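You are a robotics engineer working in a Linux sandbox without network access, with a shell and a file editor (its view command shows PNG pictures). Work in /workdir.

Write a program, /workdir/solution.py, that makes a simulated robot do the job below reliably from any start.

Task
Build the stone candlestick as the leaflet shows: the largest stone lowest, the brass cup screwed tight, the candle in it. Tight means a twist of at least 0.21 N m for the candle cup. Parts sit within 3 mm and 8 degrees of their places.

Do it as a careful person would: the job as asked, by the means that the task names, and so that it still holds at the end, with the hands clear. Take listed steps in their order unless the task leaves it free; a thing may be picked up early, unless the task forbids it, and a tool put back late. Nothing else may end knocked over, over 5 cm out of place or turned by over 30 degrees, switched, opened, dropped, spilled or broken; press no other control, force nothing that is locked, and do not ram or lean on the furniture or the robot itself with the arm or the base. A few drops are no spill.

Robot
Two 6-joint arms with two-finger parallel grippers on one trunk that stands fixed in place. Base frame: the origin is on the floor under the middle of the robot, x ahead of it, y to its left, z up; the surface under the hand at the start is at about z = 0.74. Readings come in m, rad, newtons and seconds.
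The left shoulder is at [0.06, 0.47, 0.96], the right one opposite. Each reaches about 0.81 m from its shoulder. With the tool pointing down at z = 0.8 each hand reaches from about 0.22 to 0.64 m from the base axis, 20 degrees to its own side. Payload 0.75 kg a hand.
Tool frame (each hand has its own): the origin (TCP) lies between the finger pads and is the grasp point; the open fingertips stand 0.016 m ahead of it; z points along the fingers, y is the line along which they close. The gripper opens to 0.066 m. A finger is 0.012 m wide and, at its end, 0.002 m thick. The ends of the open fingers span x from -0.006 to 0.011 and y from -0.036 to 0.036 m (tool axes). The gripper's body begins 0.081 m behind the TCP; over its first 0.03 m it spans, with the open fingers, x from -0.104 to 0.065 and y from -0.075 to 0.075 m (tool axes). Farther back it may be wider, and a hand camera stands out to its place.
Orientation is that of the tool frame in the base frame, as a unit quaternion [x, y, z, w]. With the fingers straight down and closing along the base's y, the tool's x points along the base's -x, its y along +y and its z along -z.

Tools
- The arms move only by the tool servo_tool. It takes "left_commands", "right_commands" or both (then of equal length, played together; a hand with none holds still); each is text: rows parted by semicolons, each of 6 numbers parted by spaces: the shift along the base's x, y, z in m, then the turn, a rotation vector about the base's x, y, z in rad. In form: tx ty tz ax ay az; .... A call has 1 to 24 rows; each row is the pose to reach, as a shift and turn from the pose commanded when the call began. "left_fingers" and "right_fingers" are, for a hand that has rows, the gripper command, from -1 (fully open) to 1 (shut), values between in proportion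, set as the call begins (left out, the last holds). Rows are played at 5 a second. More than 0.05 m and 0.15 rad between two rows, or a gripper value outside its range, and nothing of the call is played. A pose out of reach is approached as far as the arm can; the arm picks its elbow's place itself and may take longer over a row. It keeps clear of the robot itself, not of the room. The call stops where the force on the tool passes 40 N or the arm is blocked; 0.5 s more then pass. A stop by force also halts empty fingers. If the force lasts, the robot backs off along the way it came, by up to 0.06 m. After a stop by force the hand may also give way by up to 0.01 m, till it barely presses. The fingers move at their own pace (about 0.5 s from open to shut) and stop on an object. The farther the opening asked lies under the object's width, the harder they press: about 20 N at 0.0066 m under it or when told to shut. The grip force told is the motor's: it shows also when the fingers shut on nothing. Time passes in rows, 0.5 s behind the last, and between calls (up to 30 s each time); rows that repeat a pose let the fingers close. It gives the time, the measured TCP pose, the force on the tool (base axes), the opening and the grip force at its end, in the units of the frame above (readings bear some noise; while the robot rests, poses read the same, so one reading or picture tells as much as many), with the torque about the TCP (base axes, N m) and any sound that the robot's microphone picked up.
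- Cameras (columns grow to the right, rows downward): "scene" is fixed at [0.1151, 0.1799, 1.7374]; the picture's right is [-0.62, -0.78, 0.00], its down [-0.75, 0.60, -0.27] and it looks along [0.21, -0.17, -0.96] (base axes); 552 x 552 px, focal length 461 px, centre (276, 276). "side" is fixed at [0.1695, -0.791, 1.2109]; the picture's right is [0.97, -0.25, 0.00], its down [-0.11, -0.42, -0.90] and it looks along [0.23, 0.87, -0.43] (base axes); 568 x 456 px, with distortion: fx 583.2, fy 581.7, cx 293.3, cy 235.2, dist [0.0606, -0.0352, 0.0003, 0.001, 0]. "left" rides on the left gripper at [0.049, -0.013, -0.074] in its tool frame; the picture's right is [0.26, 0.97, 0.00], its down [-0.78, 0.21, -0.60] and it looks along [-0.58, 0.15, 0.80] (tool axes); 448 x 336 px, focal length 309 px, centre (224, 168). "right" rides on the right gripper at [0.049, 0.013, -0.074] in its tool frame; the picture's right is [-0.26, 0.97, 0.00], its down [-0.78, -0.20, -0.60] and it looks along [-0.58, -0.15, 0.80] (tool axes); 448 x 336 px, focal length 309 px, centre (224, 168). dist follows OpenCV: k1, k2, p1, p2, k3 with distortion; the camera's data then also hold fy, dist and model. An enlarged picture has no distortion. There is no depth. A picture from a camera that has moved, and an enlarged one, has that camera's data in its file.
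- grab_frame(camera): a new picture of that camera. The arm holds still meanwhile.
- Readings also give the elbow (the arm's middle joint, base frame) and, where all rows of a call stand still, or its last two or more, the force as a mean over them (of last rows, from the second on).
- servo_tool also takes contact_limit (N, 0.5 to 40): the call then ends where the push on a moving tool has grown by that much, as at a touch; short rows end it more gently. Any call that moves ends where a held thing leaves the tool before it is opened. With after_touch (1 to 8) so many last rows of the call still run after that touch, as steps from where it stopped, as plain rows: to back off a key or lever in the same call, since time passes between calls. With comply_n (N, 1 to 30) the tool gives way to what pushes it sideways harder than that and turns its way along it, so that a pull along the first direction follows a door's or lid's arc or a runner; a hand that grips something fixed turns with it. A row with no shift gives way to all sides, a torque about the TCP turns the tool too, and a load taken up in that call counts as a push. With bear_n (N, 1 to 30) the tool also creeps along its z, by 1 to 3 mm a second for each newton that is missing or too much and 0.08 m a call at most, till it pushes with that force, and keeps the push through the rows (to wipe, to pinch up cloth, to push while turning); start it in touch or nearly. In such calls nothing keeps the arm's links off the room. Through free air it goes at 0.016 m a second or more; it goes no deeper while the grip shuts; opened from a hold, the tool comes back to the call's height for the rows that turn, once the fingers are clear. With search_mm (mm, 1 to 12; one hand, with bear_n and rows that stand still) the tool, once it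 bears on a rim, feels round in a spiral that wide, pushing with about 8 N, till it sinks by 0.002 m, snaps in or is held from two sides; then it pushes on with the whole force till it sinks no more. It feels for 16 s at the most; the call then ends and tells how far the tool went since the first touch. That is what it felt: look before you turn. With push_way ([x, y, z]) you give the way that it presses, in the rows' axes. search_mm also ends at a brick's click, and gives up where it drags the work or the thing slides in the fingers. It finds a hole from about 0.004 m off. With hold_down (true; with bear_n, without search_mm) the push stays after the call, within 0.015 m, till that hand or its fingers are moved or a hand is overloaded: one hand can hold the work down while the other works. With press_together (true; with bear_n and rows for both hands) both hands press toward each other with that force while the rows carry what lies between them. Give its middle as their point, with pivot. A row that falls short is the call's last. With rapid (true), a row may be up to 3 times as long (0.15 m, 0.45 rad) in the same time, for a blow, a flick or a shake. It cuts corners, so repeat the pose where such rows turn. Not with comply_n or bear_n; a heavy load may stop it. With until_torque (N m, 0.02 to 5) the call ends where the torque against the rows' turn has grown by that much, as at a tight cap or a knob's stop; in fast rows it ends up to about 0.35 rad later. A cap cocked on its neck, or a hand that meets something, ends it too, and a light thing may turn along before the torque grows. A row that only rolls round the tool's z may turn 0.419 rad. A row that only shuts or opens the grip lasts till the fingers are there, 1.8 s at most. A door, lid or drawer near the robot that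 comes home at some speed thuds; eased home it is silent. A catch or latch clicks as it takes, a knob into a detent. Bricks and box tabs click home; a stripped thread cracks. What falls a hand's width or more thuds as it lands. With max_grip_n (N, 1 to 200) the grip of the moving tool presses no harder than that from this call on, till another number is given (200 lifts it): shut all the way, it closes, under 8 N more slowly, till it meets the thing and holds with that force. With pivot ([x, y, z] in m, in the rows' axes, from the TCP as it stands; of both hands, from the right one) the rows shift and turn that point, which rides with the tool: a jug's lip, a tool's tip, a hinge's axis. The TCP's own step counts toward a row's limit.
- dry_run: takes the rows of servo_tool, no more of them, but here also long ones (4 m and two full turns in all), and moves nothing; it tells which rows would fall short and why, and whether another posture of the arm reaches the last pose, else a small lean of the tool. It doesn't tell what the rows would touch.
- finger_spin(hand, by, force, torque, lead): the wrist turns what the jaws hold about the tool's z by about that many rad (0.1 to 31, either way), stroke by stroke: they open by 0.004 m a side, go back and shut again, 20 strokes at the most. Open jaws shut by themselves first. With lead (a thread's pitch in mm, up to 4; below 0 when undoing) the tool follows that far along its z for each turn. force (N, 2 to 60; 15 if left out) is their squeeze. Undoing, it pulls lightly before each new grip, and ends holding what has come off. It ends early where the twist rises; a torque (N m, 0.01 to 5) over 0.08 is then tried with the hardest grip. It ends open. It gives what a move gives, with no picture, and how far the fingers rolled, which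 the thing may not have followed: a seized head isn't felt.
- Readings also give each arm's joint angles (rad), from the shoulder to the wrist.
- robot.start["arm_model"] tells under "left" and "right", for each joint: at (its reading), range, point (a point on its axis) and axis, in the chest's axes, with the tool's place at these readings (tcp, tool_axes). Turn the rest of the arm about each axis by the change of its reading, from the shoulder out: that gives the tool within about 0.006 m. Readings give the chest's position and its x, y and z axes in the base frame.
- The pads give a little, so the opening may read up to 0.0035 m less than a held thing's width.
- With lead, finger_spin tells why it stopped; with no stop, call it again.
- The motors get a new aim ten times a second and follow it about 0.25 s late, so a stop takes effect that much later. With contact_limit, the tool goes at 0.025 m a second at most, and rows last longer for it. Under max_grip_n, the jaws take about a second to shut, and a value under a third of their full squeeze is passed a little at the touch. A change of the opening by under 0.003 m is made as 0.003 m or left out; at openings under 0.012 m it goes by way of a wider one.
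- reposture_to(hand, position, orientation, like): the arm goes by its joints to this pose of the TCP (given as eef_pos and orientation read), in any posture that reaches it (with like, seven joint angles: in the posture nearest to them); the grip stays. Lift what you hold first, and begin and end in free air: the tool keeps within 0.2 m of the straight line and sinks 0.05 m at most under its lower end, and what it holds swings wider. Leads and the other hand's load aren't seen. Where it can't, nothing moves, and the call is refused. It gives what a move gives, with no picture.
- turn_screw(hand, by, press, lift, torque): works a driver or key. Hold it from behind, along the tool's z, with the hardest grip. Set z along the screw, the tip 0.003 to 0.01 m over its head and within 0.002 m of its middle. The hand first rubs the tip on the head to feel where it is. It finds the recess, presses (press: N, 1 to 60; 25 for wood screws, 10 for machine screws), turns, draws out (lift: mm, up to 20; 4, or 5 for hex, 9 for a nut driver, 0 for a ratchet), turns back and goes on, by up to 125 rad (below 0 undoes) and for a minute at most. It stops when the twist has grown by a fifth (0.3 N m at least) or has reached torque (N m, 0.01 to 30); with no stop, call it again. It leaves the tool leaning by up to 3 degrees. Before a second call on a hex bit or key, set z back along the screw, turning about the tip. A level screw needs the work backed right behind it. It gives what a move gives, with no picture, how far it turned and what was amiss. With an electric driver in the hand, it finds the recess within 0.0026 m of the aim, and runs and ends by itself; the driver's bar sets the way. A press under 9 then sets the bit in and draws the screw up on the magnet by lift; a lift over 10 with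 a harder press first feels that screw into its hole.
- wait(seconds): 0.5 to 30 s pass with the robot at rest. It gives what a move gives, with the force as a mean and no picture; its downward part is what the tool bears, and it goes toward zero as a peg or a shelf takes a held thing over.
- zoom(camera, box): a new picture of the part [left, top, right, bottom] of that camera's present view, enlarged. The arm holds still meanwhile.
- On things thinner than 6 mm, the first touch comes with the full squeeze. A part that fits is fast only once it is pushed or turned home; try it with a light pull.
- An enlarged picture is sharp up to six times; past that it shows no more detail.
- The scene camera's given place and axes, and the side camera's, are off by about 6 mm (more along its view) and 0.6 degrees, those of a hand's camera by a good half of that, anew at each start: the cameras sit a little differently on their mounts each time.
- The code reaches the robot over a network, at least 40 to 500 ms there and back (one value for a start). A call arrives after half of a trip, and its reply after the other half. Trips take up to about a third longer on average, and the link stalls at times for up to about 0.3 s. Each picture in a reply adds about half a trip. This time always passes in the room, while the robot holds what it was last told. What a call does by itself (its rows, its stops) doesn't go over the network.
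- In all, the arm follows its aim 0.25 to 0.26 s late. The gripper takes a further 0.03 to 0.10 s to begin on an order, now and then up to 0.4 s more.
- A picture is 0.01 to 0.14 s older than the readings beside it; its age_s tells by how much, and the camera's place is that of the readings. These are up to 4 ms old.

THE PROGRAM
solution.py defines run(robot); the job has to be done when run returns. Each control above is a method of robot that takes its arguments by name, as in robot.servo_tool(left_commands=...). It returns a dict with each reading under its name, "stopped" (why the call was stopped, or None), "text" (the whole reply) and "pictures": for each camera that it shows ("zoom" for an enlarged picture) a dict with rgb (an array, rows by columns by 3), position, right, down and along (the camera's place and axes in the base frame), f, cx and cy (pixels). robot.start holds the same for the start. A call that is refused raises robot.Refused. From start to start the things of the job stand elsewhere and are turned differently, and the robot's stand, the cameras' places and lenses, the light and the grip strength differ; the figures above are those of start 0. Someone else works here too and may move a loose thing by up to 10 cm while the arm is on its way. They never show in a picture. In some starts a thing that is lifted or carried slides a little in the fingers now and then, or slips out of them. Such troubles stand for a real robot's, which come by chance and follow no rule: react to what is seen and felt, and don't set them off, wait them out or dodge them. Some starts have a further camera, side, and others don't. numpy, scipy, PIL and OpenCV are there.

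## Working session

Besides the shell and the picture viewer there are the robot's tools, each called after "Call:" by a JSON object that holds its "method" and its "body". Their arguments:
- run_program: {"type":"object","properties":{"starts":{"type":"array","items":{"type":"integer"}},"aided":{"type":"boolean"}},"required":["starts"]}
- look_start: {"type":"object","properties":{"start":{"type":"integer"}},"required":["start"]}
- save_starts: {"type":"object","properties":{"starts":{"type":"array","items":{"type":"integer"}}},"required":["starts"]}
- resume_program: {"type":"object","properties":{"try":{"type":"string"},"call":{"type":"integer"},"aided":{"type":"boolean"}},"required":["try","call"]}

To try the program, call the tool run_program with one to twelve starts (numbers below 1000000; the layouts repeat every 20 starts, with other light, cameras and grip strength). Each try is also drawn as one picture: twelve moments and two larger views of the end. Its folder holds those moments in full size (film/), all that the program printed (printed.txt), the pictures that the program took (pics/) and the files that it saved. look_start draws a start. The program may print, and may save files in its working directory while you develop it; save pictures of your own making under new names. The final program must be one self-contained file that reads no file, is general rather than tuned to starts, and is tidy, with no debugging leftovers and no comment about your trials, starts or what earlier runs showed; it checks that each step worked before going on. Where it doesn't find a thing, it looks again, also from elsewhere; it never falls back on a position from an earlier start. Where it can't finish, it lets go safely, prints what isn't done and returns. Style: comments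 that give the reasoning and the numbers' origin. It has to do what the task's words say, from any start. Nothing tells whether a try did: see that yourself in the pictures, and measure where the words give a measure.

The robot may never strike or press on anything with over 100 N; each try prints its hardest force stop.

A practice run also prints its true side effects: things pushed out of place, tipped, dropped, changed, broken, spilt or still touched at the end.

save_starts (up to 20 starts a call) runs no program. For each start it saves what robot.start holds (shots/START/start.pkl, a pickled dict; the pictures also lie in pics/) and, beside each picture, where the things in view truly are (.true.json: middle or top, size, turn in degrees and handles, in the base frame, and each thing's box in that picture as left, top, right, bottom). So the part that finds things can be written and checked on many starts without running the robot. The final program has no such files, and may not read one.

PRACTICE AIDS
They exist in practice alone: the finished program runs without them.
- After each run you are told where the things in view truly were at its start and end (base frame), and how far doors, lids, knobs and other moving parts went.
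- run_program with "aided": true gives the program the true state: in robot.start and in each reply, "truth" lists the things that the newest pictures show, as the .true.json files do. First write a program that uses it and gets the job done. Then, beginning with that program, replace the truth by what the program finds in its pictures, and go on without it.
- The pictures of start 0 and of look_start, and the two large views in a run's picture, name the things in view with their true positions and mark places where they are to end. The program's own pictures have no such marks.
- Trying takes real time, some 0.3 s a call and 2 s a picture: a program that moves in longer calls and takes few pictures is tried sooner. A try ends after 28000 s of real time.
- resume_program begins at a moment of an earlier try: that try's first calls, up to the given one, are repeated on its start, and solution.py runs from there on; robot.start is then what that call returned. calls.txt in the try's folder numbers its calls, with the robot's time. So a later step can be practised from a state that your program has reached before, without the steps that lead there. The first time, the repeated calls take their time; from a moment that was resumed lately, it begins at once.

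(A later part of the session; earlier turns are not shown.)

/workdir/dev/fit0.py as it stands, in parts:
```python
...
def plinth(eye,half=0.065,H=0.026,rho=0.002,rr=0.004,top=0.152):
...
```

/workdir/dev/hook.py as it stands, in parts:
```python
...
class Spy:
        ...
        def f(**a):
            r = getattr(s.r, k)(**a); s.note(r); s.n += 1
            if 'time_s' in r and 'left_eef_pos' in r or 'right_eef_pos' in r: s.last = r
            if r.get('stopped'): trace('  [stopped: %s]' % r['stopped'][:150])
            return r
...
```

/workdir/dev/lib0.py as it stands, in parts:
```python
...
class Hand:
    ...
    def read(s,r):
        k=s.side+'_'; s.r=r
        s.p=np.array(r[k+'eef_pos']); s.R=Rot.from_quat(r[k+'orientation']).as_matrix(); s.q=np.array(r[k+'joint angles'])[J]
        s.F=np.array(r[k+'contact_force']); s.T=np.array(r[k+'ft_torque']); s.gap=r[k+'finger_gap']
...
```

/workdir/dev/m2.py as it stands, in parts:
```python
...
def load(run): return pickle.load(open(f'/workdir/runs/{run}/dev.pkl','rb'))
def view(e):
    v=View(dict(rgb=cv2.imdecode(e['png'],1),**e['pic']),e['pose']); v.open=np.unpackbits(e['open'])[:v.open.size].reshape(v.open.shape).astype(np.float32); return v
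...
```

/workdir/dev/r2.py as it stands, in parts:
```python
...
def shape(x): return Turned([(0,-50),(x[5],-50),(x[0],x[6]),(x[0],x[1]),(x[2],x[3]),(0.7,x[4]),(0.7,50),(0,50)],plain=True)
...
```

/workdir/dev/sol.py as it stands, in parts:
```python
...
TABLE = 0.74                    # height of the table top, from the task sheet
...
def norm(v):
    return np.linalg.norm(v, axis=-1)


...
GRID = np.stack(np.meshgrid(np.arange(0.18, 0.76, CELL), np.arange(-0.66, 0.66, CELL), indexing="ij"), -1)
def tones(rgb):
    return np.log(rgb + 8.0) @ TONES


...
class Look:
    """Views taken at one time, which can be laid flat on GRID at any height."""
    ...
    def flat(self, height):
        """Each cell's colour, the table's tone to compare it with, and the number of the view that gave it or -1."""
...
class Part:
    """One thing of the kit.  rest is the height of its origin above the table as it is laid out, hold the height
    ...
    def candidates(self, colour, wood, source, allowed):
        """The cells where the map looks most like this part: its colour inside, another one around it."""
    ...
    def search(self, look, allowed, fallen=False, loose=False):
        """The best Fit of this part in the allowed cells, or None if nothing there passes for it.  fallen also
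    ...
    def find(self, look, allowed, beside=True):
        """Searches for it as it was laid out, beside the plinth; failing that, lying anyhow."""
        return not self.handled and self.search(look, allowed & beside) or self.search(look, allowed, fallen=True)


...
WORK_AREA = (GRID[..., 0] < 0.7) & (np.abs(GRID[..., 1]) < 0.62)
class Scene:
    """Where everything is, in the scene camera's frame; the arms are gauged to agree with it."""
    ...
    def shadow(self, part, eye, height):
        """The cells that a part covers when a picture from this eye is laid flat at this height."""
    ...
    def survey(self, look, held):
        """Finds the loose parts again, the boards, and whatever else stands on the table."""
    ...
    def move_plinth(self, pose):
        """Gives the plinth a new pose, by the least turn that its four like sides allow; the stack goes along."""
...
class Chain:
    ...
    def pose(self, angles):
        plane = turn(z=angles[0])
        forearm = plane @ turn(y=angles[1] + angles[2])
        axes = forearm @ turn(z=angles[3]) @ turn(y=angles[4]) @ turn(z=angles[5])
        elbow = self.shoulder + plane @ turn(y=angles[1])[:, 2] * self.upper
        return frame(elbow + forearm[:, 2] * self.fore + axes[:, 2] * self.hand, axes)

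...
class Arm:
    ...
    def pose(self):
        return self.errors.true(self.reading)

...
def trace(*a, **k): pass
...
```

View /tmp/a.png

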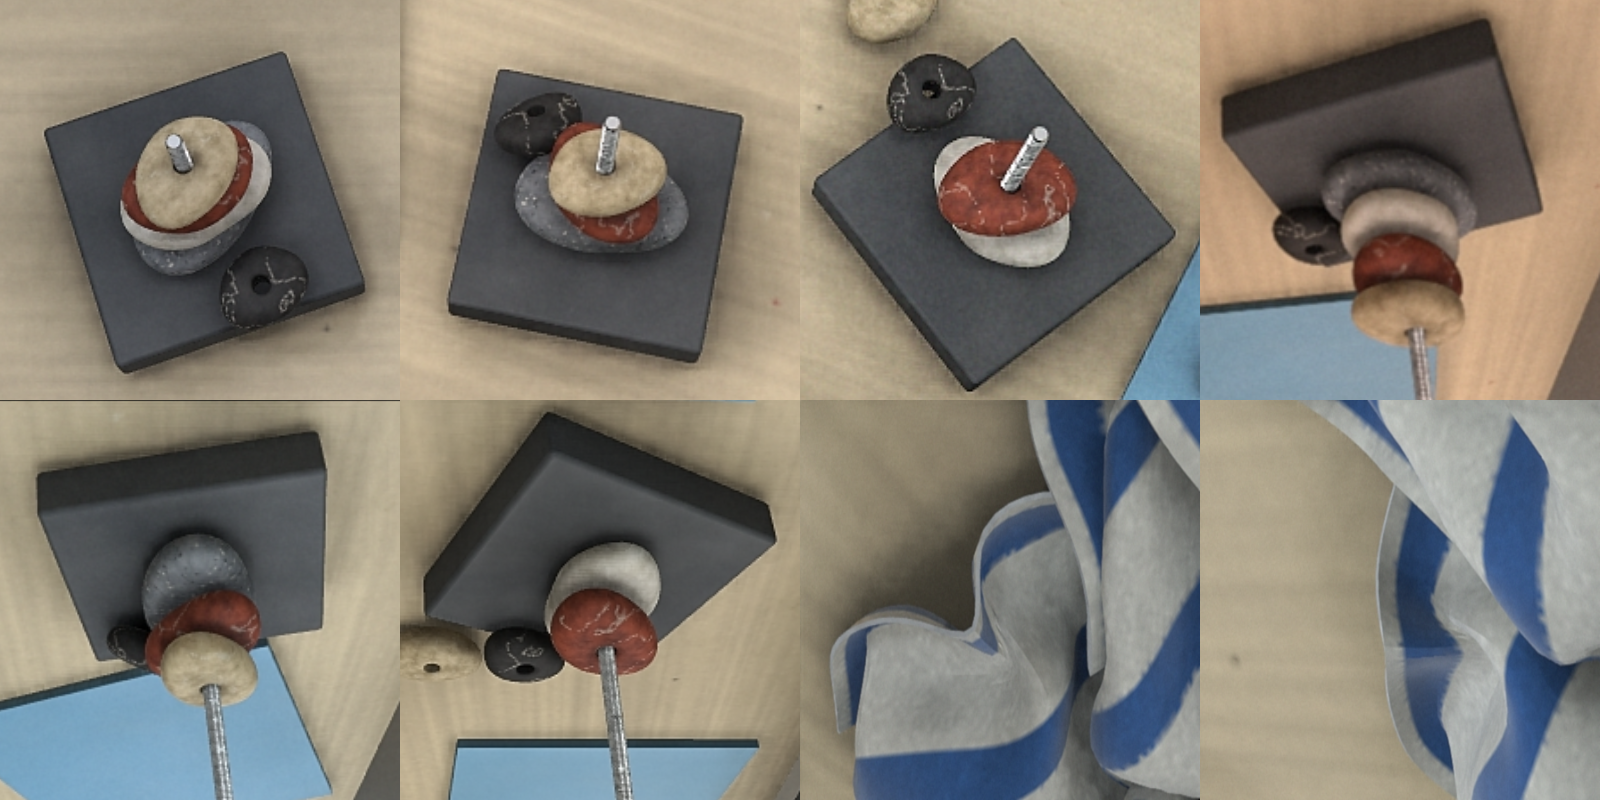

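```bash
cd /workdir; cat > dev/m3.py <<'E'
"""offline: the survey after each landing of a live drop run.  m3.py RUN [name filter]"""
from m2 import *
import sol,glob,re,zlib,time
from multiprocessing import Pool
def cases(run):
    out=[]
    for d in sorted(glob.glob(f'/workdir/runs/{run}_start*')):
        for l in open(d+'/trace.txt'):
            m=re.match(r'(\d+) LANDED (.*?) \(array\((\[.*?\])\), (\d+)\)',l)
            if m: out.append((d.split('/')[-1],int(m[1]),m[2],np.array(eval(m[3]))/1000,int(m[4])))
    return out
def setup(c):
    run,n,name,rel,tilt=c; D=load(run); T=[e for e in D if e['tag']=='tile' and e['n']<=n][-3:]
    cks=sorted((int(f.split('ck')[-1][:-2]),f) for f in glob.glob(f'/workdir/runs/{run}/ck*.z')); d=pickle.loads(zlib.decompress(open([f for k,f in cks if k<T[0]['n']][-1],'rb').read()))
    class R: start=d['start']
    sc=Scene(R()); sc.boards,sc.ground,sc.clutter=d['maps']; sc.plinth.shape.built=d['built']
    for p,(q,b) in zip([sc.plinth]+sc.parts,d['parts']): p.pose,p.built=q,b
    for p,(h,sk,w) in zip(sc.parts,d['more']):
        p.handled,p.skin=h,sk
        if w is not None: p.shape.waves=w
    sc.move_plinth(T[0]['plinth']); part=next(p for p in sc.parts if p.name==name); part.handled=True; part.pose=None
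    return sc,part,Look([view(e) for e in T])
def one(c):
    sc,part,look=setup(c); merits={}; find=Part.find
    def noted(s,*a,**k): f=find(s,*a,**k); merits[s.name]=f and round(float(f.merit),2); return f
    Part.find=noted; before={p.name:p.pose for p in sc.parts}
    try: sc.survey(look,None)
    finally: Part.find=find
    err=None if part.pose is None else norm((part.pose-sc.plinth.pose)[:2,3]-c[3][:2])
    others=[p.name for p in sc.parts if p is not part and not p.built and before[p.name] is not None and (p.pose is None or norm((p.pose-before[p.name])[:2,3])>.02)]
    return c,err,merits[part.name],others
if __name__=='__main__':
    C=[c for c in cases(sys.argv[1]) if len(sys.argv)<3 or re.search(sys.argv[2],c[2])]; t=time.time()
    with Pool() as p: R=p.map(one,C,1)
    for c,err,m,o in R:
        if err is None or err>.01 or o: print(c[0][-3:],c[1],c[2],c[3]*1000,c[4],'err',err and round(err*1000),m,o)
    for name in sorted({c[2] for c in C}): print(name,sorted(m for c,e,m,o in R if c[2]==name and e is not None and e<.01))
    print(len(R),round(time.time()-t))
E
cd dev; export OMP_NUM_THREADS=1 OPENBLAS_NUM_THREADS=1; python3 - <<'E'
from m3 import *
for c in cases('043'):
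    if 'black' in c[2] and c[0][-3:] in ('443','444','445','440','447','451'):
        sc,part,look=setup(c); colour,wood,src=look.flat(TABLE+c[3][2]+.005); T=tones(colour)-wood; at=sc.plinth.pose[:2,3]+c[3][:2]
        st=norm(GRID-at)<.015; colour,wood,src=look.flat(TABLE+.028); T2=tones(colour)-wood
        loc=np.abs((GRID-sc.plinth.pose[:2,3])@sc.plinth.pose[:2,:2]).max(-1); pl=(loc<.06)&(loc>.05)&(norm(GRID-at)>.035)
        print(c[0][-3:],'stone',np.percentile(T[st][:,0],[15,50,85]),np.median(T[st],0)[1:],'plinth',np.percentile(T2[pl][:,0],[15,50,85]),np.median(T2[pl],0)[1:])
E
timeout 500 python3 m3.py 043
```

```text
440 stone [-1.142 -1.041 -0.897] [-0.063 -0.148] plinth [-0.83  -0.764 -0.705] [-0.105 -0.191]
443 stone [-1.33  -1.058 -0.937] [-0.065 -0.154] plinth [-0.822 -0.743 -0.704] [-0.104 -0.191]
444 stone [-1.37  -1.182 -0.987] [-0.054 -0.142] plinth [-0.818 -0.732 -0.69 ] [-0.102 -0.191]
445 stone [-1.181 -1.042 -0.869] [-0.062 -0.151] plinth [-0.785 -0.741 -0.695] [-0.105 -0.198]
447 stone [-1.095 -0.989 -0.806] [-0.06  -0.142] plinth [-0.729 -0.666 -0.619] [-0.103 -0.19 ]
451 stone [-1.106 -0.994 -0.841] [-0.067 -0.156] plinth [-0.806 -0.752 -0.708] [-0.104 -0.193]
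440 399 red stone [73. 57. 10.] 0 err 1 0.92 ['tan stone', 'black stone']
440 701 collar [ -26.    2. -735.] 180 err 307 0.64 []
440 873 drip dish [ 237. -128.    4.] 180 err 3 0.85 ['collar']
441 209 grey stone [346. 209.  12.] 0 err None None ['red stone']
441 492 white stone [128. 109.  11.] 0 err 1 0.71 ['grey stone', 'red stone', 'tan stone', 'black stone', 'collar']
441 573 red stone [13. 74. 38.] 0 err 1 0.87 ['white stone', 'tan stone', 'black stone', 'collar']
441 668 tan stone [88. 79.  9.] 0 err 0 0.82 ['red stone', 'black stone', 'collar']
441 768 black stone [ 53. 211.  10.] 10 err 1 0.9 ['tan stone', 'collar']
441 887 collar [ 99. -81.  13.] 180 err 3 0.91 ['black stone']
441 976 drip dish [ 83. -48.  18.] 36 err 1 0.73 ['collar']
442 209 grey stone [35. 50. 40.] 0 err 2 0.9 ['red stone']
443 208 grey stone [122. 120.  12.] 179 err 1 0.91 ['tan stone']
443 409 red stone [61. 70. 22.] 61 err 2 0.94 ['black stone']
443 632 black stone [44. 30. 37.] 0 err None None []
444 464 red stone [ -65. -224.   16.] 17 err 3 0.93 ['white stone', 'tan stone', 'black stone', 'collar']
444 552 tan stone [-12.  81.  22.] 133 err 5 0.67 ['red stone', 'black stone', 'collar']
444 639 black stone [26. 40. 43.] 37 err 300 0.54 ['tan stone', 'collar']
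444 811 collar [  36. -124.    5.] 180 err 2 0.81 ['tan stone', 'black stone']
444 896 drip dish [107. -90.   4.] 180 err 4 0.87 ['black stone']
445 179 grey stone [242.  88.  12.] 0 err 4 0.75 ['tan stone']
445 367 white stone [ 77. 232.  19.] 0 err 5 0.83 ['grey stone', 'red stone', 'tan stone', 'black stone', 'collar']
445 466 red stone [ 31. 133.  10.] 180 err 1 0.91 ['white stone', 'tan stone', 'black stone', 'collar']
445 550 tan stone [90. 88.  9.] 180 err 1 0.76 ['red stone', 'black stone', 'collar']
445 583 black stone [39. 52. 37.] 0 err 255 0.57 ['tan stone', 'collar']
445 808 collar [-111. -148.    5.] 180 err 3 0.85 ['tan stone', 'black stone']
445 920 drip dish [  54. -105.   12.] 18 err 1 0.71 ['black stone']
446 175 grey stone [ 99. 144.  19.] 18 err 2 0.81 ['red stone']
447 170 grey stone [ 76. 133.  12.] 180 err 4 0.94 ['red stone']
448 155 grey stone [-249.  130. -667.] 90 err 632 0.56 []
448 255 white stone [177.  61.  11.] 180 err 1 0.77 ['grey stone', 'red stone', 'tan stone', 'black stone']
448 343 red stone [32. 37. 38.] 0 err 1 0.88 ['white stone', 'tan stone', 'black stone']
448 468 tan stone [10. 63. 37.] 0 err 2 0.94 ['red stone', 'black stone']
448 553 black stone [136.  50.   9.] 180 err 1 0.95 ['tan stone']
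448 636 collar [  57. -150.    5.] 0 err 0 0.97 ['black stone']
449 261 grey stone [-91.  99.  12.] 0 err 5 0.93 ['red stone']
450 235 grey stone [ 12. 101.  23.] 49 err 1 0.69 ['red stone', 'tan stone']
451 872 drip dish [ 380. -510.    9.] 11 err None None []
black stone [0.9, 0.92, 0.94, 0.94, 0.95, 0.95, 0.95, 0.96, 0.97]
collar [0.78, 0.78, 0.79, 0.81, 0.85, 0.85, 0.85, 0.9, 0.91, 0.95, 0.97]
drip dish [0.63, 0.64, 0.71, 0.73, 0.76, 0.8, 0.85, 0.85, 0.87, 0.88, 0.89]
grey stone [0.69, 0.73, 0.75, 0.77, 0.81, 0.89, 0.9, 0.91, 0.93, 0.94]
red stone [0.78, 0.85, 0.87, 0.88, 0.91, 0.92, 0.93, 0.94, 0.94, 0.97]
tan stone [0.67, 0.76, 0.76, 0.81, 0.82, 0.82, 0.83, 0.83, 0.83, 0.84, 0.94, 0.95]
white stone [0.71, 0.77, 0.83, 0.9, 0.91, 0.92, 0.93, 0.93, 0.94, 0.95, 0.95, 0.95]
82 120
```

```bash
cd /workdir; python3 - <<'E'
import glob,re,collections
S=collections.defaultdict(list)
for f in glob.glob('runs/0[234][0-9]_start*/trace.txt'):
    if int(f[5:8])<29: continue
    L=open(f).read().splitlines()
    for i,l in enumerate(L):
        m=re.match(r'\d+ +on rod (.*?) ([\d.]+) ([\d.]+) ',l)
        t=m and i+1<len(L) and re.search(r'truth \[ *(\S+) +(\S+) +(\S+?) *\]',L[i+1])
        if t: S[m[1],abs(float(t[1]))<6 and abs(float(t[2]))<6 and float(t[3])>760].append((float(m[2]),float(m[3])))
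for k in sorted(S):
    v=sorted(S[k],reverse=not k[1]); print(k,len(v),v[:6])
E
cd dev; export OMP_NUM_THREADS=1; python3 - <<'E'
from m3 import *
for c in cases('043'):
    if 'black' in c[2] and c[0][-3:] in ('443','444','445'):
        sc,part,look=setup(c); at=sc.plinth.pose[:2,3]+c[3][:2]; eye=look.views[0].eye; free=WORK_AREA.copy()
        for p in sc.parts:
            if p.built: free&=~sc.shadow(p,eye,TABLE+.02)
        colour,w,src=look.flat(TABLE+.02); print(c[0][-3:],[(GRID[k]-at).round(3).tolist() for k in part.candidates(colour,w,src,free)])
        rate=Part.rate; F=[]
        def r(s,f,*a): f=rate(s,f,*a); F.append(f); return f
        Part.rate=r; part.search(look,free&(norm(GRID-at)<.02),fallen=True); Part.rate=rate; print('   ',sorted([(round(float(f.match),2),round(float(f.merit),2)) for f in F])[-2:])
E
```

```text
('black stone', False) 30 [(0.53, 0.01), (0.5, 0.01), (0.48, 0.01), (0.48, 0.01), (0.45, 0.01), (0.44, 0.01)]
('black stone', True) 53 [(0.55, 0.15), (0.55, 0.4), (0.56, 0.36), (0.58, 0.16), (0.59, 0.17), (0.6, 0.31)]
('candle', False) 26 [(0.24, 0.0), (0.24, 0.0), (0.22, 0.0), (0.2, 0.0), (0.19, 0.0), (0.19, 0.0)]
('candle', True) 35 [(0.73, 0.73), (0.79, 0.79), (0.79, 0.79), (0.79, 0.79), (0.79, 0.79), (0.8, 0.8)]
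('collar', False) 28 [(0.53, 0.01), (0.53, 0.0), (0.52, 0.03), (0.52, 0.03), (0.52, 0.0), (0.5, 0.0)]
('collar', True) 47 [(0.76, 0.43), (0.76, 0.75), (0.77, 0.71), (0.77, 0.77), (0.78, 0.77), (0.79, 0.22)]
('cup', False) 34 [(0.39, 0.14), (0.38, 0.03), (0.38, 0.0), (0.37, 0.03), (0.37, 0.03), (0.36, 0.03)]
('cup', True) 79 [(0.65, 0.51), (0.68, 0.5), (0.68, 0.5), (0.69, 0.5), (0.69, 0.5), (0.7, 0.51)]
('drip dish', False) 57 [(0.39, 0.04), (0.35, 0.01), (0.34, 0.01), (0.33, 0.0), (0.32, 0.02), (0.32, 0.01)]
('drip dish', True) 43 [(0.64, 0.64), (0.64, 0.64), (0.66, 0.66), (0.67, 0.67), (0.67, 0.67), (0.68, 0.68)]
('grey stone', False) 27 [(0.5, 0.1), (0.48, 0.34), (0.48, 0.2), (0.48, 0.16), (0.47, 0.1), (0.46, 0.11)]
('grey stone', True) 45 [(0.61, 0.6), (0.62, 0.6), (0.63, 0.62), (0.63, 0.63), (0.64, 0.63), (0.66, 0.64)]
('red stone', False) 14 [(0.51, 0.14), (0.51, 0.0), (0.5, 0.21), (0.49, 0.23), (0.49, 0.0), (0.49, 0.0)]
('red stone', True) 48 [(0.75, 0.75), (0.76, 0.76), (0.77, 0.76), (0.77, 0.77), (0.77, 0.77), (0.77, 0.77)]
('tan stone', False) 21 [(0.56, 0.56), (0.52, 0.52), (0.5, 0.34), (0.5, 0.34), (0.49, 0.49), (0.49, 0.0)]
('tan stone', True) 47 [(0.8, 0.8), (0.8, 0.8), (0.82, 0.59), (0.82, 0.78), (0.82, 0.82), (0.84, 0.84)]
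('white stone', False) 21 [(0.57, 0.01), (0.55, 0.01), (0.54, 0.31), (0.54, 0.02), (0.53, 0.02), (0.53, 0.01)]
('white stone', True) 47 [(0.74, 0.74), (0.84, 0.84), (0.84, 0.84), (0.84, 0.84), (0.84, 0.84), (0.85, 0.73)]
443 [[-0.007, -0.0], [-0.195, -0.064], [-0.081, -0.078], [-0.013, 0.024], [-0.199, 0.15]]
    [(0.75, 0.32), (0.77, 0.31)]
444 [[0.013, 0.008], [0.269, -0.232], [0.255, -0.144], [0.271, -0.28], [0.015, -0.082]]
    [(0.65, 0.49), (0.67, 0.46)]
445 [[0.01, -0.0], [-0.216, 0.444], [-0.216, 0.508], [-0.216, 0.478], [0.25, 0.006]]
    [(0.87, 0.54), (0.87, 0.55)]
```

```bash
cd /workdir; wc -l src/*; ls dev
```

```text
   103 src/a_geometry.py
   190 src/b_shapes.py
   309 src/c_vision.py
    27 src/c_vision2_kit.py
   145 src/d0_scene.py
   341 src/d_arm.py
    70 src/e_gauge.py
   167 src/f_hand.py
   655 src/g_job.py
  2007 total
__pycache__
a9.py
build.py
c1.py
cal.pkl
ck.py
data.py
ed.py
expo.py
expo2.py
f1.py
f2.py
fit0.py
g1.py
g2.py
g3.py
g4.py
g5.py
g6.py
g7.py
gauges.pkl
gviews.pkl
h1.py
h2.py
h3.py
h4.py
h5.py
hook.py
j1.py
k1.py
k10.py
k11.py
k2.py
k3.py
k4.py
k5.py
k6.py
k7.py
k8.py
k9.py
kd.py
kd2.py
kd3.py
kp.py
ks.py
learn.py
lib0.py
m1.py
m2.py
m3.py
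mkparts.py
mont.py
off.py
ov1.py
p1.py
p1b.py
p2.py
p3.py
pics.py
prepared.pkl
r1.py
r2.py
rot.pkl
s1.py
s2.py
s3.py
s4.py
s5.py
s6.py
scenes.pkl
sol.py
sol_old.py
st2_black.pkl
st2_grey.pkl
st2_red.pkl
st2_tan.pkl
st2_white.pkl
stones0.pkl
stones1.pkl
stones2.pkl
stoneviews.pkl
sum.py
sv1.py
sv2.py
sv3.py
sv4.py
t1.py
t2.py
t3.py
t4.py
t5.py
t6.py
t7.py
t8.py
v1.py
v2.py
v3.py
v4.py
v5.py
v6.py
v7.py
v8.py
x1.py
x10.py
x11.py
x12.py
x13.py
x14.py
x2.py
x3.py
x4.py
x5.py
x6.py
x7.py
x8.py
x9.py
```

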